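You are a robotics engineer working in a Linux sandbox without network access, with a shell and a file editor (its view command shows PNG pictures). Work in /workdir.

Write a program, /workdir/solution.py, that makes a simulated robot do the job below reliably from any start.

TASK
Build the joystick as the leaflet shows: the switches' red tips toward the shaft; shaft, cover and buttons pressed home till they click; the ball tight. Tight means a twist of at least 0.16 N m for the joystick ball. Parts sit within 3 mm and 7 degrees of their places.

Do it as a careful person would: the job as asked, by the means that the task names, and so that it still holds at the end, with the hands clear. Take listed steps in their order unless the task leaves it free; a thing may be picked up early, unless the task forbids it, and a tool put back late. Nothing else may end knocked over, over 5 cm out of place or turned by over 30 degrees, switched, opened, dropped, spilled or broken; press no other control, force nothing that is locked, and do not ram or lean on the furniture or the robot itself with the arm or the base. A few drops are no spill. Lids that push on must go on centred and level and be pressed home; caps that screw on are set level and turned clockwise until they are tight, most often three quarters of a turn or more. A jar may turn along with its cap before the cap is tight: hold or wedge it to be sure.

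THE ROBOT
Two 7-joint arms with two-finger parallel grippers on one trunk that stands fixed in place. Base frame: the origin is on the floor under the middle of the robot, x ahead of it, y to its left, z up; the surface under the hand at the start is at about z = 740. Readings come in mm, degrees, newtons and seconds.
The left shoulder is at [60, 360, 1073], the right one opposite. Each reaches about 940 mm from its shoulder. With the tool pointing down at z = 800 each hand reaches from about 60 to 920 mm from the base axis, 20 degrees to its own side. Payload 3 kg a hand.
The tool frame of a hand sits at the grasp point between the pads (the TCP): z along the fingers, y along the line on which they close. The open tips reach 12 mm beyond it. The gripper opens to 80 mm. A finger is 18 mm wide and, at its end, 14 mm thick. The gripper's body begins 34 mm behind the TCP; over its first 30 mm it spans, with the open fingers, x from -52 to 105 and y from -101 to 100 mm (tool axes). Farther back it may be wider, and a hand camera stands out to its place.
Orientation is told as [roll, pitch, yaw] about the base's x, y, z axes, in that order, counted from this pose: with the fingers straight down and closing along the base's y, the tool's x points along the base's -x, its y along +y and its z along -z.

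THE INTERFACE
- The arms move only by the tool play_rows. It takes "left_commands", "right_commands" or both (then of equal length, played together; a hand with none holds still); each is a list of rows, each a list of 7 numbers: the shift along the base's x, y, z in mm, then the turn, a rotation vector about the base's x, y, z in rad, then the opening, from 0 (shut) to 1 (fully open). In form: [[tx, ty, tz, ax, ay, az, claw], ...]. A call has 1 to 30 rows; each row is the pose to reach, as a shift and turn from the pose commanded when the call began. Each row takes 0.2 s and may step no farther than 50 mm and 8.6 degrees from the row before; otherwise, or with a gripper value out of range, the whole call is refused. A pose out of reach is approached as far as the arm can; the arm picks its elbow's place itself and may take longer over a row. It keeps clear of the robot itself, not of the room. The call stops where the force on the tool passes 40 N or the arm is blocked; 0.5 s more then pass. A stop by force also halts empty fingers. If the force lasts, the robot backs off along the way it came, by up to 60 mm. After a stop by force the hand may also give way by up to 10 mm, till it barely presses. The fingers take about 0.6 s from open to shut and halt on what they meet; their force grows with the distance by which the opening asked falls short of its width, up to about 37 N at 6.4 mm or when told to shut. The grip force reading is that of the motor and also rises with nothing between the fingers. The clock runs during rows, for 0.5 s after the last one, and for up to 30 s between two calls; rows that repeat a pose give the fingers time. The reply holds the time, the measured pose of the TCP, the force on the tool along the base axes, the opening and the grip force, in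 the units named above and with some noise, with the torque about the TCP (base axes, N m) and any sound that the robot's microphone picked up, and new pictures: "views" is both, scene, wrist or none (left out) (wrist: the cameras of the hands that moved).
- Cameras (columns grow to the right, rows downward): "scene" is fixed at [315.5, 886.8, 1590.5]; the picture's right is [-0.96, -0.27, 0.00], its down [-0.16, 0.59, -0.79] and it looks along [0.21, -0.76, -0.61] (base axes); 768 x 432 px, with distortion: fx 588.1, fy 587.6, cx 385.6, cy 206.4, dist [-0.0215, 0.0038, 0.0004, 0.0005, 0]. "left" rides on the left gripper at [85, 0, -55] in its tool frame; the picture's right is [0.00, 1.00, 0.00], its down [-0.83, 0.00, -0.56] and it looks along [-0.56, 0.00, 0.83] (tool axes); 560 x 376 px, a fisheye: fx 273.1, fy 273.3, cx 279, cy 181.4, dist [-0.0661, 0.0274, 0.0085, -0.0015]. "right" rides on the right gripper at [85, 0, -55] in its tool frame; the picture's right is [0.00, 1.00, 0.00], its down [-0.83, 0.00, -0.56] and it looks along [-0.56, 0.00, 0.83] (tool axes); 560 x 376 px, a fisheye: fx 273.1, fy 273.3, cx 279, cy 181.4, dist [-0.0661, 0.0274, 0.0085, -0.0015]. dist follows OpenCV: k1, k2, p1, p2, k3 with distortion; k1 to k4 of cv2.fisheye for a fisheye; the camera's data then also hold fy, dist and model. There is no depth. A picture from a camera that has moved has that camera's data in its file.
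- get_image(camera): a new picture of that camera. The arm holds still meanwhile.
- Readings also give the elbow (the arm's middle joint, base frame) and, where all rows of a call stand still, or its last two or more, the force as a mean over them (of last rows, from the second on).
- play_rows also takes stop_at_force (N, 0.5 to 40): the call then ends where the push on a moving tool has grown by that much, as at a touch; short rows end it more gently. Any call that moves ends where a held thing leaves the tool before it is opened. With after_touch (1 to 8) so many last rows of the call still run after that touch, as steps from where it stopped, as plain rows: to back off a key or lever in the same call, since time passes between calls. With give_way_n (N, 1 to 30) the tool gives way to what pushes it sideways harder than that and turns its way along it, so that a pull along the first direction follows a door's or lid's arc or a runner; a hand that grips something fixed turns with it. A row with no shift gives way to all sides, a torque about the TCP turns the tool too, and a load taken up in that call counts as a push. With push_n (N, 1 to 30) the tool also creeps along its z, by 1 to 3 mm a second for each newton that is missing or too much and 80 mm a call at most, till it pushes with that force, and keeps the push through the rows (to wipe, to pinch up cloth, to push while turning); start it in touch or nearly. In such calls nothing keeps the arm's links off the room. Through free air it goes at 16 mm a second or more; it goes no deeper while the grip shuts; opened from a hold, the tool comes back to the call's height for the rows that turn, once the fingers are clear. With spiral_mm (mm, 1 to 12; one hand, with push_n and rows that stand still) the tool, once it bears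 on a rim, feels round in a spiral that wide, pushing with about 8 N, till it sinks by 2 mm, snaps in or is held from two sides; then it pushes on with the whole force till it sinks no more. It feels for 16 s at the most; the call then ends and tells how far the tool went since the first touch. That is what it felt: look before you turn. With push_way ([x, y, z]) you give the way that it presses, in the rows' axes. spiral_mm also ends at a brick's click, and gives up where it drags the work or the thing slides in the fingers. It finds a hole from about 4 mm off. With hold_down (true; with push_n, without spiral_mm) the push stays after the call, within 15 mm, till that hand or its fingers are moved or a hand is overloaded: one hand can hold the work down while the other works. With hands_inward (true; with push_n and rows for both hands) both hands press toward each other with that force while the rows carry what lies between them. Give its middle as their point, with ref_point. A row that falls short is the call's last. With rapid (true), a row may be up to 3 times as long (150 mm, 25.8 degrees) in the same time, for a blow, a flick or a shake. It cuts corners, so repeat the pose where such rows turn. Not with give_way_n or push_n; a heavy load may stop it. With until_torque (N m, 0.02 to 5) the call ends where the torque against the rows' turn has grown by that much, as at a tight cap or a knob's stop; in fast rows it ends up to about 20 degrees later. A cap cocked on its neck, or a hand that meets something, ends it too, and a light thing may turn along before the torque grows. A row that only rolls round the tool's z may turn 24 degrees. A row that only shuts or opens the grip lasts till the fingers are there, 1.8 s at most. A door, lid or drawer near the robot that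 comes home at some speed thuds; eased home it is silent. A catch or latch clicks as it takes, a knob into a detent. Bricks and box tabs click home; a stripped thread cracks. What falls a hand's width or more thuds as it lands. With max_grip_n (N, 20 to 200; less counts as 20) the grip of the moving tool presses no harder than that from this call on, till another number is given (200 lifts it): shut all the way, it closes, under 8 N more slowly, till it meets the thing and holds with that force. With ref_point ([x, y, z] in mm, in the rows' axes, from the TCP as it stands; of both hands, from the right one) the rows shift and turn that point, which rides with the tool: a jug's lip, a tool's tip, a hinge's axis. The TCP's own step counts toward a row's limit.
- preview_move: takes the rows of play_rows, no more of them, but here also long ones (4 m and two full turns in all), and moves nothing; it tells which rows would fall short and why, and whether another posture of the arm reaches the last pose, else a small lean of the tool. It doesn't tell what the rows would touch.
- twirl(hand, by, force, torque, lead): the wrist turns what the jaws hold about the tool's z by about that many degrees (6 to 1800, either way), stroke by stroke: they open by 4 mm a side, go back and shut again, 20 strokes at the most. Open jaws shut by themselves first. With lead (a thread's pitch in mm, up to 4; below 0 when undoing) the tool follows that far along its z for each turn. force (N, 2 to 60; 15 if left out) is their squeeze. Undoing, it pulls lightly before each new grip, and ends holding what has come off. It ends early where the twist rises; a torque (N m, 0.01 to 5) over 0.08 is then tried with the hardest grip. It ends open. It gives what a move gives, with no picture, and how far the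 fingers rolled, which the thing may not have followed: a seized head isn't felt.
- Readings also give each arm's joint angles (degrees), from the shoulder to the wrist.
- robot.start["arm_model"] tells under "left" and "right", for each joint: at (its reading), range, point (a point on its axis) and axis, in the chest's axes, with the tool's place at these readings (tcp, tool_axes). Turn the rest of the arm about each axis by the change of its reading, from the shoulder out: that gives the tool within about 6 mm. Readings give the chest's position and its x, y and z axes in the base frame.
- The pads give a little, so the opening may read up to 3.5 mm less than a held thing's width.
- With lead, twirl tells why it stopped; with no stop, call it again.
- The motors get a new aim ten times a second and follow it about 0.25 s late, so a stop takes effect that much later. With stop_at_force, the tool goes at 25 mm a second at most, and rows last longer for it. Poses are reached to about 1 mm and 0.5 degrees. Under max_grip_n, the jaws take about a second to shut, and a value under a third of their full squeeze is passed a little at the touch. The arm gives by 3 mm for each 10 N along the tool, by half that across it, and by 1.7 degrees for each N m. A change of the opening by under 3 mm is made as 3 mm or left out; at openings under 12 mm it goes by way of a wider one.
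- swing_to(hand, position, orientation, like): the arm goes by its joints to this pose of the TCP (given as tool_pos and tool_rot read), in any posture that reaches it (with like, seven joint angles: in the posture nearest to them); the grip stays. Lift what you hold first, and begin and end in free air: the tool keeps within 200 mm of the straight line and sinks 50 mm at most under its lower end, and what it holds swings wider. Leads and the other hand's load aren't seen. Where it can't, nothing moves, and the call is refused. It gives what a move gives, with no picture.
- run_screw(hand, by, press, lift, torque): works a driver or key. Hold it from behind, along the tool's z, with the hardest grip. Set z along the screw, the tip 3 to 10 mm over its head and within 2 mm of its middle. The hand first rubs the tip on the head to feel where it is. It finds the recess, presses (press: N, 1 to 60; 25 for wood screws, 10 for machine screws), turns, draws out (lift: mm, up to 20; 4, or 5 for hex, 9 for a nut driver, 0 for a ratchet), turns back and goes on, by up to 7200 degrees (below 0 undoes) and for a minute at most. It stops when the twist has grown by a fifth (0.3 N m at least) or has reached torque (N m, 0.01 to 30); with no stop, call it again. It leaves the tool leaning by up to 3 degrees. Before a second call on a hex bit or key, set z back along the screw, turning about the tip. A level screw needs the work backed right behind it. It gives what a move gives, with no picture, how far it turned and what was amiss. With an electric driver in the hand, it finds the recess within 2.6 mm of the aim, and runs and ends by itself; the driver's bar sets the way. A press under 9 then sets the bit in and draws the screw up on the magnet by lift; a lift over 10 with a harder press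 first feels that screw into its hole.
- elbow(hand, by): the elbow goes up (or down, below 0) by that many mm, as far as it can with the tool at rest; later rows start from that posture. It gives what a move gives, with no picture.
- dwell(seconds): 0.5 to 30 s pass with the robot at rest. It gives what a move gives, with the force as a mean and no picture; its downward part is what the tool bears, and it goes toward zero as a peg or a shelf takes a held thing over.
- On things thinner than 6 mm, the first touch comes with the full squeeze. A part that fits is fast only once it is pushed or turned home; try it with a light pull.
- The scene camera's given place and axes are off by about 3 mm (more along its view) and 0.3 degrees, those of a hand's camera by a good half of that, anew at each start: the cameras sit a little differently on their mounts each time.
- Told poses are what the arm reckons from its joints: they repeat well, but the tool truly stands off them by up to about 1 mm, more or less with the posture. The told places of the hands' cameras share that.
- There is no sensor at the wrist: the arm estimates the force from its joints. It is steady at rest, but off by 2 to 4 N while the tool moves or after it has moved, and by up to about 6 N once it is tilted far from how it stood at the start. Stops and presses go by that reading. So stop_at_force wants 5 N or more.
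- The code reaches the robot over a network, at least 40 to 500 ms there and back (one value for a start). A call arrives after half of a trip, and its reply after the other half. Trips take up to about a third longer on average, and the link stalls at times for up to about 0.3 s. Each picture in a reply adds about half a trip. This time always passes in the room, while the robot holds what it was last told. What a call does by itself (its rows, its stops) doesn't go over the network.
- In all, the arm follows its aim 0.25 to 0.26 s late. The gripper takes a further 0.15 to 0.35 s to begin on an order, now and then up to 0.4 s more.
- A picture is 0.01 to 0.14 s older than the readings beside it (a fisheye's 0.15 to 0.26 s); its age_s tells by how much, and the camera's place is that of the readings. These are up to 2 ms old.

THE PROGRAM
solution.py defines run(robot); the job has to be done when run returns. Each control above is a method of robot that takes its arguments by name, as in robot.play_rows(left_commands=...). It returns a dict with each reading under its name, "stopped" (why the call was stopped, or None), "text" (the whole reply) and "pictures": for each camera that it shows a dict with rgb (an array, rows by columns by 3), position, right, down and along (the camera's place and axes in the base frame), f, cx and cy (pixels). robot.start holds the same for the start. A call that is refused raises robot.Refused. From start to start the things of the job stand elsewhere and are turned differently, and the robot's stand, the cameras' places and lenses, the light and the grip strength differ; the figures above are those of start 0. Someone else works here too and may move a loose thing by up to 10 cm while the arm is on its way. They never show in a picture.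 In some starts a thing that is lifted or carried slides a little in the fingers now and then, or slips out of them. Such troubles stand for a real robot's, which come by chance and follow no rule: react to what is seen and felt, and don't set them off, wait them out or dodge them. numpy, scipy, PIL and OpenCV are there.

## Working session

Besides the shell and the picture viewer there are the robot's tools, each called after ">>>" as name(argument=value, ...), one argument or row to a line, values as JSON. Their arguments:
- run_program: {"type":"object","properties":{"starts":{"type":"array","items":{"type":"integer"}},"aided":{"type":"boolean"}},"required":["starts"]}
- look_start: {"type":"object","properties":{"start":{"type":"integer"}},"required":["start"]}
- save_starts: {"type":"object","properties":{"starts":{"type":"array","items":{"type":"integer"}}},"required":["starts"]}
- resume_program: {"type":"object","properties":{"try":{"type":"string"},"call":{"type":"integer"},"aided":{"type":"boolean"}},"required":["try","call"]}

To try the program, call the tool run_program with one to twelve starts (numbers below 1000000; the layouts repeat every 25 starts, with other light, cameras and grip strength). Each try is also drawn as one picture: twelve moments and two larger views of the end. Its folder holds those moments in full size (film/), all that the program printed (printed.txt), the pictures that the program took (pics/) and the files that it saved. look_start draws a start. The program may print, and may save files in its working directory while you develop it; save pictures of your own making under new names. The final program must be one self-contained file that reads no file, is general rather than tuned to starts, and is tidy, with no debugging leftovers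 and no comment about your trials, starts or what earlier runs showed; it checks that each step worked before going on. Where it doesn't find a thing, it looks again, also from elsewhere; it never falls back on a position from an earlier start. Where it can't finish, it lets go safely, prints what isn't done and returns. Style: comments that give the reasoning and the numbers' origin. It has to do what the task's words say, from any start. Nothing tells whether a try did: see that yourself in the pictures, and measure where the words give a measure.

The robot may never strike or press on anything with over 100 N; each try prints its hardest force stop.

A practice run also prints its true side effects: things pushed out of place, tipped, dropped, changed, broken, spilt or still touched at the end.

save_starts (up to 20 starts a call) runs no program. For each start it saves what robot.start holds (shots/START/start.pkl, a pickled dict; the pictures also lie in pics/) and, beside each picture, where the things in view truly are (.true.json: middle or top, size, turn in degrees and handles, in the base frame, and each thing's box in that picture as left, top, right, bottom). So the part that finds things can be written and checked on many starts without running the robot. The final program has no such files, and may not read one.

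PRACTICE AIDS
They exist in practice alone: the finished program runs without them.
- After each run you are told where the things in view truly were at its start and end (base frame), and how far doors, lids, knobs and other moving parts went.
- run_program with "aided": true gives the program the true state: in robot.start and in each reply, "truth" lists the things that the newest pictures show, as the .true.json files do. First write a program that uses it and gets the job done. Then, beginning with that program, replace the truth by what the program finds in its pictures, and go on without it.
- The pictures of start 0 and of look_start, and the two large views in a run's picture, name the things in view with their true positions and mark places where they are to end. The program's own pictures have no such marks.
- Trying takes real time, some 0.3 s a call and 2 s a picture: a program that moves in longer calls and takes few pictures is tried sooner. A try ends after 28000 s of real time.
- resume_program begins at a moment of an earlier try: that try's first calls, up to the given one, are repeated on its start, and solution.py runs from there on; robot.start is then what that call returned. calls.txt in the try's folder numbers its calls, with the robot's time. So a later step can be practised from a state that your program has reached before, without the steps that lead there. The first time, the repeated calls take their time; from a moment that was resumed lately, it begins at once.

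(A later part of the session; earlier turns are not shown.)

```bash
cd /workdir; cat src/a_geometry.py src/b_parts.py
```

```text
"""Builds the joystick kit in the order of its leaflet.

The right hand does the assembly; the left one only fetches what the right cannot reach.
Every part is found in the hand cameras by fitting its edges, is measured again once it is
in the fingers, and is checked in its seat. Lengths are in mm, angles in degrees.
"""
from collections import namedtuple
from dataclasses import dataclass, field, replace
from functools import lru_cache
from itertools import islice, product

import cv2
import numpy as np
from scipy import ndimage
from scipy.spatial.transform import Rotation

# ------------------------------------------------------------------------------ geometry

X, Y, Z = np.eye(3)


def unit(v):
    return v / (np.linalg.norm(v, axis=-1, keepdims=True) + 1e-12)


def wrap(angle, period=360):
    return (angle + period / 2) % period - period / 2


def turn(axis, angle):
    return Rotation.from_rotvec(np.radians(angle) * np.asarray(axis, float)).as_matrix()


def bearing(v):
    return np.degrees(np.arctan2(v[1], v[0]))


def apart(a, b):
    """Distance of two points, seen from above."""
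    return np.hypot(a[0] - b[0], a[1] - b[1])


class Pose:
    """A rotation R and a position p. `a @ b` chains poses, `a @ points` maps points."""

    def __init__(self, R=np.eye(3), p=(0, 0, 0)):
        self.R, self.p = R, np.array(p, float)

    def __matmul__(self, other):
        if isinstance(other, Pose):
            return Pose(self.R @ other.R, self.R @ other.p + self.p)
        return np.asarray(other, float) @ self.R.T + self.p

    def __add__(self, shift):
        return Pose(self.R, self.p + shift)

    @property
    def inverse(self):
        return Pose(self.R.T, -self.p @ self.R)

    @property
    def yaw(self):
        return bearing(self.R[:, 0])

    @property
    def tilt(self):
        return np.degrees(np.arccos(np.clip(self.R[2, 2], -1, 1)))

    def stepped(self, step, about):
        """This pose shifted by step[:3] and turned by the rotation vector step[3:]."""
        Q = Rotation.from_rotvec(step[3:]).as_matrix()
        return Pose(Q @ self.R, Q @ (self.p - about) + about + step[:3])

    def step_to(self, other):
        return np.r_[other.p - self.p, Rotation.from_matrix(other.R @ self.R.T).as_rotvec()]


def upright(x=0, y=0, z=0, yaw=0):
    return Pose(turn(Z, yaw), (x, y, z))


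@dataclass
class Solid:
    """A box or a cylinder along z: half its size in x and y, and its span in z."""
    half: tuple
    span: tuple
    at: tuple = (0, 0)
    round: bool = False

    def hides(self, start, eye, grow=0.0):
        """Which of the lines of sight from `start` to `eye` pass through the solid."""
        o = start - (*self.at, sum(self.span) / 2)
        d = unit(eye - start) + 1e-9
        half = np.array([*self.half, (self.span[1] - self.span[0]) / 2]) + grow
        near, far = -o / d - half / abs(d), -o / d + half / abs(d)
        if self.round:
            a = d[:, 0] ** 2 + d[:, 1] ** 2
            middle = -(o[:, 0] * d[:, 0] + o[:, 1] * d[:, 1]) / a
            chord = middle ** 2 - (o[:, 0] ** 2 + o[:, 1] ** 2 - half[0] ** 2) / a
            chord = np.sign(chord) * np.sqrt(abs(chord))
            near[:, 0], far[:, 0] = middle - chord, middle + chord
        return far.min(1) > np.maximum(near.max(1), 0) + 0.5

    def holds(self, points):
        """Which of the points lie in the solid's box."""
        return (np.all(abs(points[:, :2] - self.at) < self.half, 1)
                & (points[:, 2] > self.span[0]) & (points[:, 2] < self.span[1]))

    def skin(self, pitch):
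        """Points on the surface, about `pitch` apart."""
        def spread(lo, hi):
            return np.linspace(lo, hi, int(np.ceil((hi - lo) / pitch)) + 1)
        x, y, z = np.meshgrid(spread(-self.half[0], self.half[0]),
                              spread(-self.half[1], self.half[1]), spread(*self.span))
        outer = np.ones(x.shape, bool)
        outer[1:-1, 1:-1, 1:-1] = False
        x, y, z = x[outer], y[outer], z[outer]
        if self.round:
            squeeze = np.maximum(abs(x), abs(y)) / (np.hypot(x, y) + 1e-9)
            x, y = x * squeeze, y * squeeze
        return np.c_[x + self.at[0], y + self.at[1], z]


def box(half_x, half_y, z0, z1, x=0, y=0):
    return Solid((half_x, half_y), (z0, z1), (x, y))


def drum(r, z0, z1, x=0, y=0):
    return Solid((r, r), (z0, z1), (x, y), True)


def hand_solids(opening):
    """The gripper in its tool frame, from the data sheet and from the other hand's camera:
    finger tips, finger links, body, the drive behind it, the camera and the wrist."""
    fingers = [box(half_x, depth / 2, z0, z1, y=side * (opening + depth) / 2)
               for side in (-1, 1)
               for half_x, depth, z0, z1 in ((9.5, 14, -6, 12), (11, 21, -16, -6),
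                                             (11, 27, -35, -16))]
    return fingers + [box(23, 103, -60, -34), box(32, 103, -130, -60),
                      box(14, 20, -82, -44, x=-41), box(22, 16, -85, -42, x=92),
                      drum(50, -260, -130)]


# --------------------------------------------------------------------------- the kit's parts
# Sizes were measured on the kit with the hand cameras. A part's frame has its origin in the
# middle of its underside, and z up as it sits in the finished joystick.

# Colour mixes (R, G, B) that are high on a part and low on the mat and on the wooden top.
ANY = (0, 0, 0)  # no colour of its own: any change counts as an edge
WHITE, GREEN, DARK = (1, 0, 0), (0, 1, 0), (-0.6, -0.6, 0)
RED, YELLOW, BLUE = (0.8, -1, 0), (0.4, 0.4, -1.2), (-0.5, -0.7, 0.7)

# Ranges of log(R/G), log(B/G) and log(G), each less that of the mat in the same picture, so that
# neither the light nor a camera's colour cast counts.
COLOURS = {
    'mat': ((-0.13, 0.13), (-0.12, 0.13), (-9, 9)),
    'wood': ((0.13, 0.6), (-0.3, -0.03), (-9, 9)),
    'board': ((-9, -0.22), (-9, 0), (-9, 9)),
    'grey': ((0.12, 0.4), (0.04, 0.3), (-1.3, 9)),
    'steel': ((0.12, 0.4), (0.04, 0.3), (-0.42, 9)),
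    'cream': ((0.03, 0.4), (-0.05, 0.3), (-0.6, 9)),
    'black': ((0.1, 0.55), (-0.1, 0.35), (-9, -0.1)),
    'sooty': ((0, 0.7), (-0.2, 0.5), (-9, -0.42)),
    'red': ((0.48, 9), (-0.5, 0.4), (-9, 9)),
    'yellow': ((0, 0.7), (-9, -0.24), (-9, 9)),
    'blue': ((-9, 0.3), (0.33, 9), (-9, 9)),
}


def edge_rows(points, along, face_a, face_b, tone, crease):
    """Edge samples: place, direction, the normals of the two faces that meet there, the colour
    inside the outline, and whether the edge also shows where both faces are in view."""
    columns = (points, along, face_a, face_b, tone, [crease])
    return np.hstack([np.broadcast_to(c, (len(points), np.shape(c)[-1])) for c in columns])


def line(a, b, face_a, face_b, tone=ANY, crease=False, trim=1.5):
    a, b = np.array(a, float), np.array(b, float)
    length = np.linalg.norm(b - a)
    t = np.linspace(trim, length - trim, int(np.clip(length / 2, 3, 16)))
    return edge_rows(a + t[:, None] * unit(b - a), unit(b - a), face_a, face_b, tone, crease)


def frame(half_x, half_y, z, tone=ANY, crease=False, x=0, y=0, face=1, trim=1.5, wall=1):
    """The four edges of a box's top (face 1) or bottom (-1), or of a square hole (wall -1)."""
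    middle = np.array([x, y, z])
    return np.vstack([line(middle + s * out * a - along * b, middle + s * out * a + along * b,
                           wall * s * out, face * Z, tone, crease, trim)
                      for out, along, a, b in ((X, Y, half_x, half_y), (Y, X, half_y, half_x))
                      for s in (-1, 1)])


def rim(r, z, tone=ANY, crease=False, x=0, y=0, face=1, wall=1):
    """The edge of a cylinder's top (face 1) or bottom (-1), or of a bore (wall -1)."""
    a = np.linspace(0, 2 * np.pi, int(np.clip(3 * r, 16, 48)), endpoint=False)
    out = np.c_[np.cos(a), np.sin(a), 0 * a]
    return edge_rows(out * r + (x, y, z), np.cross(Z, out), wall * out, face * Z, tone, crease)


def dots(r, z, x=0, y=0):
    """Points in a circle on a level face, at which its colour is checked."""
    a = np.radians(np.arange(0, 360, 30))
    return np.c_[x + r * np.cos(a), y + r * np.sin(a), np.full(12, z + 0.5)]


def ring_edges(r, bore, height, tone):
    return [edges for z, face in ((height, 1), (0, -1))
            for edges in (rim(r, z, tone, face=face), rim(bore, z, ANY, True, face=face, wall=-1))]


@dataclass(eq=False)
class Kind:
    """What a part looks like and how much room it takes."""
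    name: str
    solids: list
    edges: list
    # The patch of one colour by which the part is noticed: its place and radius, the mix of
    # logarithms of R, G and B in which it stands out, and half of how much it usually does.
    spot: tuple
    marks: list  # (colour, points on the part that have it)
    flanks: list = field(default_factory=list)  # (radius, z0, z1, tone) of its round sides
    sphere: tuple = None  # (radius, z of the middle, tone)
    symmetry: float = 0  # it looks the same after this turn about z; 0: after any turn
    count: int = 1

    def __post_init__(self):
        self.edges = np.vstack(self.edges) if self.edges else np.zeros((0, 16))
        self.skin = np.vstack([solid.skin(3) for solid in self.solids])
        self.middle = (self.skin.min(0) + self.skin.max(0)) / 2
        self.radius = np.linalg.norm(self.skin[:, :2] - self.middle[:2], axis=1).max()

    def outline(self, eye):
        """The edges that show from `eye`, in the part's frame: place, direction, outward
        direction and tone."""
        sight = unit(eye - self.edges[:, :3])
        a, b = self.edges[:, 6:9], self.edges[:, 9:12]
        a_seen, b_seen = (np.sum(n * sight, 1) > 0.05 for n in (a, b))
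        crease = a_seen & b_seen
        rows = np.c_[self.edges[:, :6], a + b, self.edges[:, 12:15] * ~crease[:, None]]
        rows = [rows[(a_seen ^ b_seen) | (crease & (self.edges[:, 15] > 0))]]
        level = np.hypot(eye[0], eye[1])
        for r, z0, z1, tone in self.flanks:
            if level > r + 0.3 * abs(eye[2]):
                for side in (-1, 1):
                    out = turn(Z, bearing(eye) + side * np.degrees(np.arccos(r / level))) @ X
                    rows.append([[*(out * r + Z * z), *Z, *out, *tone]
                                 for z in np.linspace(z0 + 1, z1 - 1, int(min(12, (z1 - z0) / 2)))])
        if self.sphere:
            r, z, tone = self.sphere
            w, sink = unit(eye - Z * z), r / np.linalg.norm(eye - Z * z)
            u = unit(np.cross(w, (0.6, 0.8, 0.01)))
            a = np.linspace(0, 2 * np.pi, 48, endpoint=False)[:, None]
            across = u * np.cos(a) + np.cross(w, u) * np.sin(a)
            out = across * np.sqrt(1 - sink ** 2) + w * sink
            rows.append(np.c_[out * r + Z * z, np.cross(w, across), out, np.tile(tone, (48, 1))])
            rows = np.vstack(rows)
        else:
            rows = np.vstack(rows)
            start = rows[:, :3] + 0.3 * rows[:, 6:9] * (1, 1, 0) + 0.3 * unit(eye - rows[:, :3])
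            rows = rows[~np.any([s.hides(start, eye, -0.3) for s in self.solids], 0)]
        return rows[:, :3], rows[:, 3:6], rows[:, 6:9], rows[:, 9:12]


# The base's frame is under its socket, with x toward the buttons' end.
BOARD_Z, BRACKET_Z, SOCKET_Z, SOCKET_OFFSET = 15.0, 18.6, 20.8, 24.5
POCKET_R = 27.15  # from the socket to the middle of a switch's pocket


def bracket_edges():
    """The side walls of the four pockets: white on the green board."""
    rows = []
    for quarter in range(4):
        for side in (-1, 1):
            Q = turn(Z, 90 * quarter) @ np.diag([1, side, 1])
            for z, face in ((BRACKET_Z, Z), (BOARD_Z, -Z)):
                for a, b, out in (((18.9, 14.25), (35.4, 14.25), -Y), ((19.5, 16.6), (37.7, 16.6), Y),
                                  ((37.7, 10.5), (37.7, 16.6), X)):
                    rows.append(line(Q @ (*a, z), Q @ (*b, z), Q @ out, face, WHITE, trim=1))
    return rows


BASE = Kind('base', [box(76, 53, 0, BOARD_Z, x=SOCKET_OFFSET), drum(10.8, BOARD_Z, SOCKET_Z)],
            [*bracket_edges(), rim(10.8, SOCKET_Z, WHITE), rim(10.8, BOARD_Z, WHITE, face=-1),
             frame(5.2, 5.2, SOCKET_Z, WHITE, wall=-1, trim=1),
             frame(69.4, 45.3, BOARD_Z, GREEN, True, x=SOCKET_OFFSET, trim=6)],
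            spot=((54, 0, BOARD_Z), 44, (-1, 1, 0), 0.3), marks=[('board', dots(20, BOARD_Z, 65))],
            symmetry=360)
# The red tip is on the switch's +y side.
SWITCH = Kind('switch', [box(14, 7.9, 0, 10.3), box(4, 1.7, 3, 8, y=9.6)],
              [frame(14, 7.9, 10.3, ANY, True), frame(4, 1.7, 8, RED, y=9.6, trim=0.8)],
              spot=((0, 0, 10.3), 9, (0, -1, 1), 0.07),
              marks=[('steel', dots(5, 10.3)), ('red', dots(0.4, 7.7, y=9.8))], symmetry=360, count=4)
# From below: square foot, flange, rod, thread. The flange's underside is the origin.
SHAFT = Kind('shaft', [box(5, 5, -6.5, 0), drum(14, 0, 3.3), drum(4.5, 3.3, 49), drum(3, 49, 58)],
             [rim(14, 3.3, ANY, True)],
             flanks=[(4.5, 16, 48, ANY), (3, 51, 58, ANY)],
             spot=((0, 0, 3.3), 13, (0, -1, 1), 0.08), marks=[('grey', dots(10, 3.3))])
BUSH = Kind('bush', [drum(10.85, 0, 13.5)], ring_edges(10.85, 4.8, 13.5, RED),
            flanks=[(10.85, 0, 13.5, RED)], spot=((0, 0, 11), 11, (1, -1, 0), 0.3),
            marks=[('red', dots(8, 13.5))])
# The cover's frame is under its collar, with x toward the buttons' holes.
COVER_Z, COLLAR_Z, HOLES = 36.3, 47.0, ((66, 21), (66, -21))
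COVER = Kind('cover', [box(76.2, 53.2, 0, COVER_Z, x=SOCKET_OFFSET), drum(20.8, COVER_Z, COLLAR_Z)],
             [frame(76.2, 53.2, COVER_Z, ANY, True, x=SOCKET_OFFSET, trim=8),
              rim(20.8, COLLAR_Z, DARK), rim(20.8, COVER_Z, DARK, face=-1),
              rim(8.2, COLLAR_Z, ANY, True, wall=-1),
              *[rim(12, COVER_Z, ANY, True, x, y, wall=-1) for x, y in HOLES]],
             spot=((0, 0, 44), 21, (-0.5, -0.5, 0), 0.3),
             marks=[('cream', dots(36, COVER_Z)), ('cream', dots(20, COVER_Z, 66, 21))], symmetry=360)
BUTTON = Kind('button', [drum(11.6, 0, 18.5), drum(14.6, 18.5, 24), drum(11.4, 24, 27.5)],
              [rim(14.6, 24, YELLOW, True), rim(11.6, 0, YELLOW, face=-1)],
              flanks=[(11.6, 0, 16, YELLOW), (14.6, 18.5, 24, YELLOW)],
              spot=((0, 0, 22), 15, (0, 1, -1), 0.2), marks=[('yellow', dots(8, 27.5))], count=2)
WASHER = Kind('washer', [drum(18.95, 0, 3)], ring_edges(18.95, 5.05, 3, DARK),
              spot=((0, 0, 3), 19, (-0.5, -0.5, 0), 0.3), marks=[('black', dots(13, 3))])
SLEEVE = Kind('sleeve', [drum(7.9, 0, 12.3)], ring_edges(7.9, 5.1, 12.3, BLUE),
              flanks=[(7.9, 0, 12.3, BLUE)], spot=((0, 0, 10), 8, (-1, 0, 1), 0.25),
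              marks=[('blue', dots(6.5, 12.3))])
BALL = Kind('ball', [drum(17.3, 10, 21), drum(15, 4, 27), drum(9, 0, 32.7)], [],
            sphere=(17.2, 15.5, BLUE),
            spot=((0, 0, 15.5), 18, (-1, 0, 1), 0.4), marks=[('blue', dots(9, 33))])
# The wooden block holds the shaft in a pedestal at its origin and the washer on a ridge.
BLOCK_Z, RIDGE_X = 11.0, 63.0
BLOCK = Kind('block', [box(22, 22, 0, BLOCK_Z), box(32, 21, 0, 3, x=53),
                       box(9, 20, 3, BLOCK_Z, x=RIDGE_X)],
             [frame(22, 22, BLOCK_Z, ANY, True, trim=5),
              *[line((25, 21 * s, 3), (84, 21 * s, 3), s * Y, Z, ANY, True) for s in (-1, 1)],
              line((84, -21, 3), (84, 21, 3), X, Z, ANY, True)],
             spot=((RIDGE_X, 0, BLOCK_Z + 3), 19, (-0.5, -0.5, 0), 0.3),
             marks=[('wood', dots(18.5, BLOCK_Z)), ('black', dots(13, BLOCK_Z + 3, RIDGE_X))],
             symmetry=360)


@dataclass(eq=False)
class Thing:
    kind: Kind
    pose: Pose
    score: float = 1.0  # the share of its edges that the pictures bear out
    seated: bool = False

    @property
    def middle(self):
        return self.pose @ self.kind.middle

    @property
    def fallen(self):
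        """Up to 35 degrees of tilt, a part can be taken as if it stood. A ball's tilt is no
        matter to the fingers, so the hand may as well stay upright."""
        return self.pose.tilt > {BALL: 3, COVER: 180}.get(self.kind, 35)

    @property
    def top(self):
        return (self.pose @ self.kind.skin)[:, 2].max()
```

```bash
cd /workdir; cat src/c_vision.py src/d_finding.py
```

```text
# -------------------------------------------------------------------------------- seeing

LENS_CIRCLE = 270  # px from the picture's middle; the fisheye's corners are black
EDGE_CONTRAST = 0.018  # least change per px, as a share of the brightness, that is an edge

# Edges as found in a view: their places, by how many px each moves per mm, how many px off and
# how clearly it was found, and the share of them that is in view.
Edges = namedtuple('Edges', 'points gain miss clear share')


def shade(rgb):
    """log(R/G), log(B/G) and log(G); the 8 keeps the grain of dark pixels from counting."""
    return np.log(rgb + 8) @ np.float32([[1, 0, 0], [-1, -1, 1], [0, 1, 0]])


def sample(image, uv, how=cv2.INTER_LINEAR):
    return cv2.remap(image, uv.astype(np.float32), None, how, borderMode=cv2.BORDER_REPLICATE)


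class View:
    """One picture of a hand camera, with what hides things in it."""

    def __init__(self, picture, mount, tool, opening, held=None):
        self.rgb = picture['rgb'].astype(np.float32)
        # Blur mixes light, not grey values: undoing much of the gamma keeps edges in their place.
        self.light = 128 * (self.rgb / 128) ** 1.5
        u, _, vt = np.linalg.svd(np.array([picture[k] for k in ('right', 'down', 'along')]).T)
        self.told = Pose(u @ vt, picture['position'])
        self.pose = self.told @ mount
        self.focal = np.array([picture['f'], picture['fy']])
        self.centre = np.array([picture['cx'], picture['cy']])
        self.dist = picture['dist']
        self.tool = tool
        self.hand = hand_solids(opening)[:7]
        self.held = [Thing(held.kind, tool @ held.pose)] if held else []
        # The mat is the one large thing of a dull green: green exceeds red by a tenth or so.
        shades = shade(self.rgb[::4, ::4].reshape(-1, 3))
        mat = shades[(shades[:, 0] > -0.35) & (shades[:, 0] < -0.02) & (shades[:, 1] < -0.1)]
        self.mat = np.median(mat, 0) if len(mat) > 200 else np.array([-0.14, -0.28, 4.8])

    def stretch(self, angle):
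        return 1 + angle ** 2 * np.polyval(self.dist[::-1], angle ** 2)

    def pixels(self, points):
        q = (points - self.pose.p) @ self.pose.R
        r = np.hypot(q[..., 0], q[..., 1]) + 1e-9
        angle = np.minimum(np.arctan2(r, q[..., 2]), 1.4)
        return q[..., :2] * (angle * self.stretch(angle) / r)[..., None] * self.focal + self.centre

    def colours(self, points):
        uv = self.pixels(points)
        return sample(self.rgb, uv) if uv.ndim == 3 else sample(self.rgb, uv[None])[0]

    def has_colour(self, rgb, *names):
        shades = shade(rgb) - self.mat
        return np.any([np.all((shades > low) & (shades < high), axis=-1)
                       for low, high in (np.array(COLOURS[name]).T for name in names)], 0)

    def shows(self, points, others=()):
        """Which points are in the picture, and behind neither the hand nor one of `others`."""
        uv = self.pixels(points)
        seen = ((np.linalg.norm(uv - self.centre, axis=1) < LENS_CIRCLE)
                & np.all((uv > 4) & (uv < np.array(self.rgb.shape[1::-1]) - 5), axis=1))
        for pose, solids, grow in [(self.tool, self.hand, 1.5),
                                   *[(t.pose, t.kind.solids, 0.4) for t in (*others, *self.held)]]:
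            start, eye = pose.inverse @ points[seen], pose.inverse @ self.pose.p
            seen[seen] = ~np.any([s.hides(start, eye, grow) for s in solids], 0)
        return seen

    def outline(self, kind, pose):
        """A part's edges: their places, pixels, outward normals in the picture, and tones."""
        points, along, out, tones = kind.outline(pose.inverse @ self.pose.p)
        points = pose @ points
        uv = self.pixels(points)
        normal = unit(self.pixels(points + 0.1 * along @ pose.R.T) - uv)[:, ::-1] * (1, -1)
        outward = self.pixels(points + 0.1 * out @ pose.R.T) - uv
        return points, uv, normal * np.sign(np.sum(normal * outward, 1))[:, None], tones

    def measure(self, kind, pose, reach, others=()):
        """Looks for each of a part's edges within `reach` px of where the pose puts it."""
        points, uv, normal, tones = self.outline(kind, pose)
        seen = self.shows(points, others)
        if not seen.any():
            return Edges(np.zeros((0, 3)), np.zeros((0, 3)), np.zeros(0), np.zeros(0), 0.0)
        points, uv, normal, tones = points[seen], uv[seen], normal[seen], tones[seen]
        steps = np.arange(-reach - 2, reach + 2.01, 0.25)
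        across = uv[:, None] + steps[:, None] * normal[:, None]
        along = normal[:, None, ::-1] * (1, -1)
        profile = np.mean([sample(self.light, across + k * along, cv2.INTER_CUBIC)
                           for k in (-0.7, 0, 0.7)], 0)
        slope = 4 * ndimage.gaussian_filter1d(profile, 2, axis=1, order=1)
        strength = edge_strength(-slope, tones[:, None]) / (profile.mean((1, 2))[:, None] + 30)
        # Of two edges of like strength, the one nearer to where the model has it wins.
        peak = np.argmax((strength * (1 - 0.3 * abs(steps) / reach))[:, 8:-8], axis=1) + 8
        rows = np.arange(len(peak))
        peak += np.sign(strength[rows, peak + 1] - strength[rows, peak - 1]).astype(int) * (
            strength[rows, peak] < np.maximum(strength[rows, peak - 1], strength[rows, peak + 1]))
        before, top, after = (strength[rows, peak + k] for k in (-1, 0, 1))
        miss = steps[peak] + 0.125 * np.clip(
            (before - after) / np.minimum(before - 2 * top + after, -1e-9), -2, 2)
        clear = (top >= np.maximum(before, after)) * np.clip(top / EDGE_CONTRAST - 1, 0, 1)
        gain = np.stack([np.sum((self.pixels(points + 0.1 * axis) - uv) * normal, 1) * 10
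                         for axis in (X, Y, Z)], axis=1)
        return Edges(points, gain, miss, clear, seen.mean())


def edge_strength(change, tones):
    """How much of a change in colour, outside to inside, speaks for an edge of these tones."""
    return np.where(tones.any(-1), np.einsum('...k,...k', change, tones.astype(np.float32)),
                    np.sqrt(np.einsum('...k,...k', change, change) / 3))


def robust_step(rows, miss, clear, reach, spread, offset):
    """A Gauss-Newton step that discounts stray edges. `spread` is how far each unknown may lie
    from its first guess (0: it is known), and `offset` how far it has gone already."""
    free = spread > 0
    rows, prior = rows[:, free], 1 / spread[free] ** 2
    step = np.zeros(free.sum())
    for _ in range(4):
        # Neighbouring samples of an edge share their errors, so each counts as good to 1 px.
        weight = clear / (1 + ((miss - rows @ step) / (0.3 * reach)) ** 2)
        step = np.linalg.solve(rows.T * weight @ rows + np.diag(prior),
                               rows.T @ (weight * miss) - prior * offset[free])
    full = np.zeros(len(spread))
    full[free] = step
    return full


def fit(views, kind, pose, shift=(8, 8, 0), twist=(0, 0, 10), reaches=(4, 3, 2, 1.5), others=(),
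        axes=np.eye(3)):
    """Moves a part's model onto its edges in the views, by about `shift` along `axes` and
    `twist` about them at the most. Returns the part with its score."""
    spread = np.r_[shift, np.radians(twist)]
    offset = np.zeros(6)
    for reach in reaches:
        found = [view.measure(kind, pose, reach, others) for view in views]
        points, gain, miss, clear = map(np.concatenate, list(zip(*found))[:4])
        if len(points) < 8 or max(edges.share for edges in found) < 0.25:
            return Thing(kind, pose, 0.0)
        middle = pose @ kind.middle
        rows = np.c_[gain @ axes, np.cross(points - middle, gain) @ axes]
        step = robust_step(rows, miss, clear, reach, spread, offset)
        offset += step
        pose = pose.stepped(np.r_[axes @ step[:3], axes @ step[3:]], middle)
    return Thing(kind, pose, np.mean(clear * (abs(miss - rows @ step) < 1)))


def colour_match(views, thing, others=()):
    """1 if the part has its colours at three quarters of its marks or more, else less."""
    match = 1.0
    for name, points in thing.kind.marks:
        points = thing.pose @ points
        hits = np.concatenate([view.has_colour(view.colours(points), name)
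                               [view.shows(points, [thing, *others])] for view in views])
        # A mark that is out of sight counts for a little less than one that is borne out.
        match = min(match, hits.mean() / 0.75 if len(hits) else 0.9)
    return match


def calibrate(views, base):
    """Finds how the camera truly sits on its mount. A fault of the mount turns along with the
    hand and the base does not, so views of the base from several sides tell them apart. That
    leaves out the height, which is why the base's height has to be known."""
    spread = np.r_[5, 5, 0, 0, 0, 0.1, 2, 2, 2, np.radians([0.25] * 3)]
    mount, offset = Pose(), np.zeros(12)
    for reach in (6, 5, 4, 3, 2, 1.5, 1.5):
        rows, misses, clears = [], [], []
        for view in views:
            view.pose = view.told @ mount
            points, gain, miss, clear = view.measure(BASE, base, reach)[:4]
            rows.append(np.c_[gain, np.cross(points - base.p, gain), -gain @ view.pose.R,
                              -np.cross(points - view.pose.p, gain) @ view.pose.R])
            misses.append(miss)
            clears.append(clear)
        step = robust_step(np.vstack(rows), np.concatenate(misses), np.concatenate(clears),
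                           reach, spread, offset)
        offset += step
        base = base.stepped(step[:6], base.p)
        mount = mount @ Pose().stepped(step[6:], np.zeros(3))
    for view in views:
        view.pose = view.told @ mount
    return mount, base


def search(view, kind, pose, pivot, span):
    """The best of a coarse grid of turns about the vertical through `pivot` and of shifts of up
    to `span`: a start from which the fit finds its way."""
    px_per_mm = view.focal[0] / np.linalg.norm(pivot - view.pose.p)
    blur = 2.5  # px to either side of an edge at which its colours are compared
    grid = np.arange(-span, span + 0.1, span / np.ceil(span * px_per_mm / blur))
    shifts = np.array([(x, y, 0) for x in grid for y in grid])
    reach = kind.radius + apart(kind.middle, kind.spot[0])
    turns = np.arange(0, kind.symmetry or 1, min(12, np.degrees(2 * blur / px_per_mm / reach)))
    best = (-np.inf, pose)
    for angle in turns:
        turned = pose.stepped(np.r_[0, 0, 0, Z * np.radians(angle)], pivot)
        points, uv, normal, tones = view.outline(kind, turned)
        uv = uv + (view.pixels(pivot + shifts) - view.pixels(pivot))[:, None]
        inside, outside = (sample(view.rgb, uv + side * blur * normal) for side in (-1, 1))
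        contrast = edge_strength(inside - outside, tones) / (inside[..., 1] + outside[..., 1] + 60)
        merit = np.clip(contrast * 10, -0.5, 1).mean(1)
        if merit.max() > best[0]:
            best = (merit.max(), turned + shifts[merit.argmax()])
    return best[1]


class TopView:
    """A view redrawn as a map of a level plane."""
    CELL = 2.0

    def __init__(self, view, z, xs, ys, others=()):
        self.view = view
        self.points = np.stack([*np.meshgrid(xs, ys, indexing='ij'),
                                np.full((len(xs), len(ys)), z)], axis=-1)
        self.rgb = view.colours(self.points)
        coarse = self.points[::2, ::2]
        seen = view.shows(coarse.reshape(-1, 3), others).reshape(coarse.shape[:2])
        self.seen = np.kron(ndimage.binary_erosion(seen), np.ones((2, 2), bool))[:len(xs), :len(ys)]

    def spots(self, radius, mix, least):
        """Places where a disc stands out from the ring round it, the clearest first."""
        cells = radius / self.CELL
        r = np.hypot(*np.ogrid[-int(1.5 * cells + 1):int(1.5 * cells + 1) + 1,
                               -int(1.5 * cells + 1):int(1.5 * cells + 1) + 1])
        tone, seen = np.log(self.rgb + 8) @ np.float32(mix), self.seen.astype(np.float32)
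        means, known = [], self.seen
        for patch in (r < 0.9 * cells, (r > 1.15 * cells) & (r < 1.5 * cells + 1)):
            patch = np.float32(patch / patch.sum())
            share = cv2.filter2D(seen, -1, patch, borderType=cv2.BORDER_CONSTANT)
            means.append(cv2.filter2D(tone * seen, -1, patch, borderType=cv2.BORDER_CONSTANT)
                         / (share + 1e-6))
            known = known & (share > 0.6)
        merit = (means[0] - means[1]) * known
        peaks = (merit > least) & (merit == ndimage.maximum_filter(merit, int(2 * cells) | 1))
        return self.points[peaks][np.argsort(-merit[peaks])]


# ------------------------------------------------------------------------------- finding

LOOSE_KINDS = (COVER, BLOCK, SHAFT, WASHER, BALL, BUTTON, BUSH, SLEEVE, SWITCH)
SURE = 0.45  # the score from which a part counts as found


def top_view(view, z):
    """A level plane as far as the camera looks down on it at more than about 35 degrees."""
    size = 1.3 * (view.pose.p[2] - z)
    middle = view.pose.p + 0.3 * size * view.pose.R[:, 2]
    return TopView(view, z, *(c + np.arange(-size, size, TopView.CELL) for c in middle[:2]))


def rest_heights(kind, table):
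    """A part stands on the table. The shaft and the washer come on the block, though."""
    return [table - kind.skin[:, 2].min()] + [table + BLOCK_Z] * (kind in (SHAFT, WASHER))


def refit(views, thing, lift=0.0, reaches=(4, 3, 2, 1.5), others=()):
    """Fits a part that rests where it is: it may have shifted and turned. Rounded edges seem
    up to `lift` off their height; the fit allows for that, but the part keeps its height."""
    fallen = thing.fallen and thing.kind is not BALL
    seen = fit(views, STRAYS[thing.kind].model if fallen else thing.kind, thing.pose, (8, 8, lift),
               (0, 0, 10 * bool(thing.kind.symmetry or fallen)), reaches, others)
    R = Rotation.from_matrix(seen.pose.R).as_matrix()
    return Thing(thing.kind, Pose(R, (*seen.pose.p[:2], thing.pose.p[2])), seen.score)


def vouch(views, guess, reaches):
    """Fits a guess, and scores it by its colours as well as by its edges."""
    thing = refit(views, guess, reaches=reaches)
    thing.score *= colour_match(views, thing)
    return thing


def could_be(view, guess, pivot):
    """A quick test that spares the search: each of the part's colours shows near `pivot`."""
    for name, points in guess.kind.marks:
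        size = np.linalg.norm(guess.pose @ points - pivot, axis=1).max() + 4
        x, y = np.meshgrid(*[np.linspace(-size, size, 25)] * 2)
        near = view.colours(pivot + np.stack([x, y, 0 * x], -1))
        if view.has_colour(near, name).sum() < 3:
            return False
    return True


def notice(view, kinds, table):
    """Everything in one view that looks like a part of these kinds."""
    top, found = top_view(view, table + 12), []
    for kind in kinds:
        spot, radius, mix, least = kind.spot
        for place in top.spots(radius, mix, least):
            for z in rest_heights(kind, table):
                ray = place - view.pose.p
                pivot = view.pose.p + ray * (z + spot[2] - view.pose.p[2]) / ray[2]
                guess = Thing(kind, Pose(p=pivot - spot))
                if not could_be(view, guess, pivot):
                    continue
                start = search(view, kind, guess.pose, pivot, 3 + radius / 4)
                # A switch's outline is nearly the same both ways round; its tip's colour decides.
                for angle in (0, np.pi) if kind is SWITCH else (0,):
                    guess.pose = start.stepped(np.r_[0, 0, 0, Z * angle], pivot)
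                    found.append(vouch([view], guess, (3, 2, 1.5)))
    return [thing for thing in found if thing.score > SURE]


def identify(views, kinds, table):
    """The parts that hold up in all the views, the likeliest first. Printed pictures of parts,
    as on the leaflet, don't: they are not at the height of the table, so they seem to wander."""
    things = []
    for guess in sorted((t for v in views for t in notice(v, kinds, table)), key=lambda t: -t.score):
        if not any(t.kind is guess.kind and np.linalg.norm(t.middle - guess.middle) < 4
                   and abs(wrap(t.pose.yaw - guess.pose.yaw)) < 20 for t in things):
            things.append(vouch(views, guess, (3, 2, 2)))
    return sorted((t for t in things if t.score > 0.7 * SURE), key=lambda t: -t.score)


def choose(candidates, present):
    """The likeliest of the candidates: as many of each kind as the kit has, and none where
    something else is. The shaft and the washer stand on the block, so they may overlap it."""
    chosen = list(present)
    for thing in candidates:
        rivals = [other for other in chosen
                  if BLOCK not in (thing.kind, other.kind) or {thing.kind, other.kind}.isdisjoint({SHAFT, WASHER})]
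        if (thing.score > SURE and sum(t.kind is thing.kind for t in chosen) < thing.kind.count
                and not any(overlap(thing, other) for other in rivals)):
            chosen.append(thing)
    return chosen


def overlap(a, b):
    """Whether the middle of one part lies over or under the other."""
    return any(solid.hides(two.pose.inverse @ (one.middle - 200 * Z)[None],
                           two.pose.inverse @ (one.middle + 200 * Z), 2)[0]
               for one, two in ((a, b), (b, a)) for solid in two.kind.solids)
```

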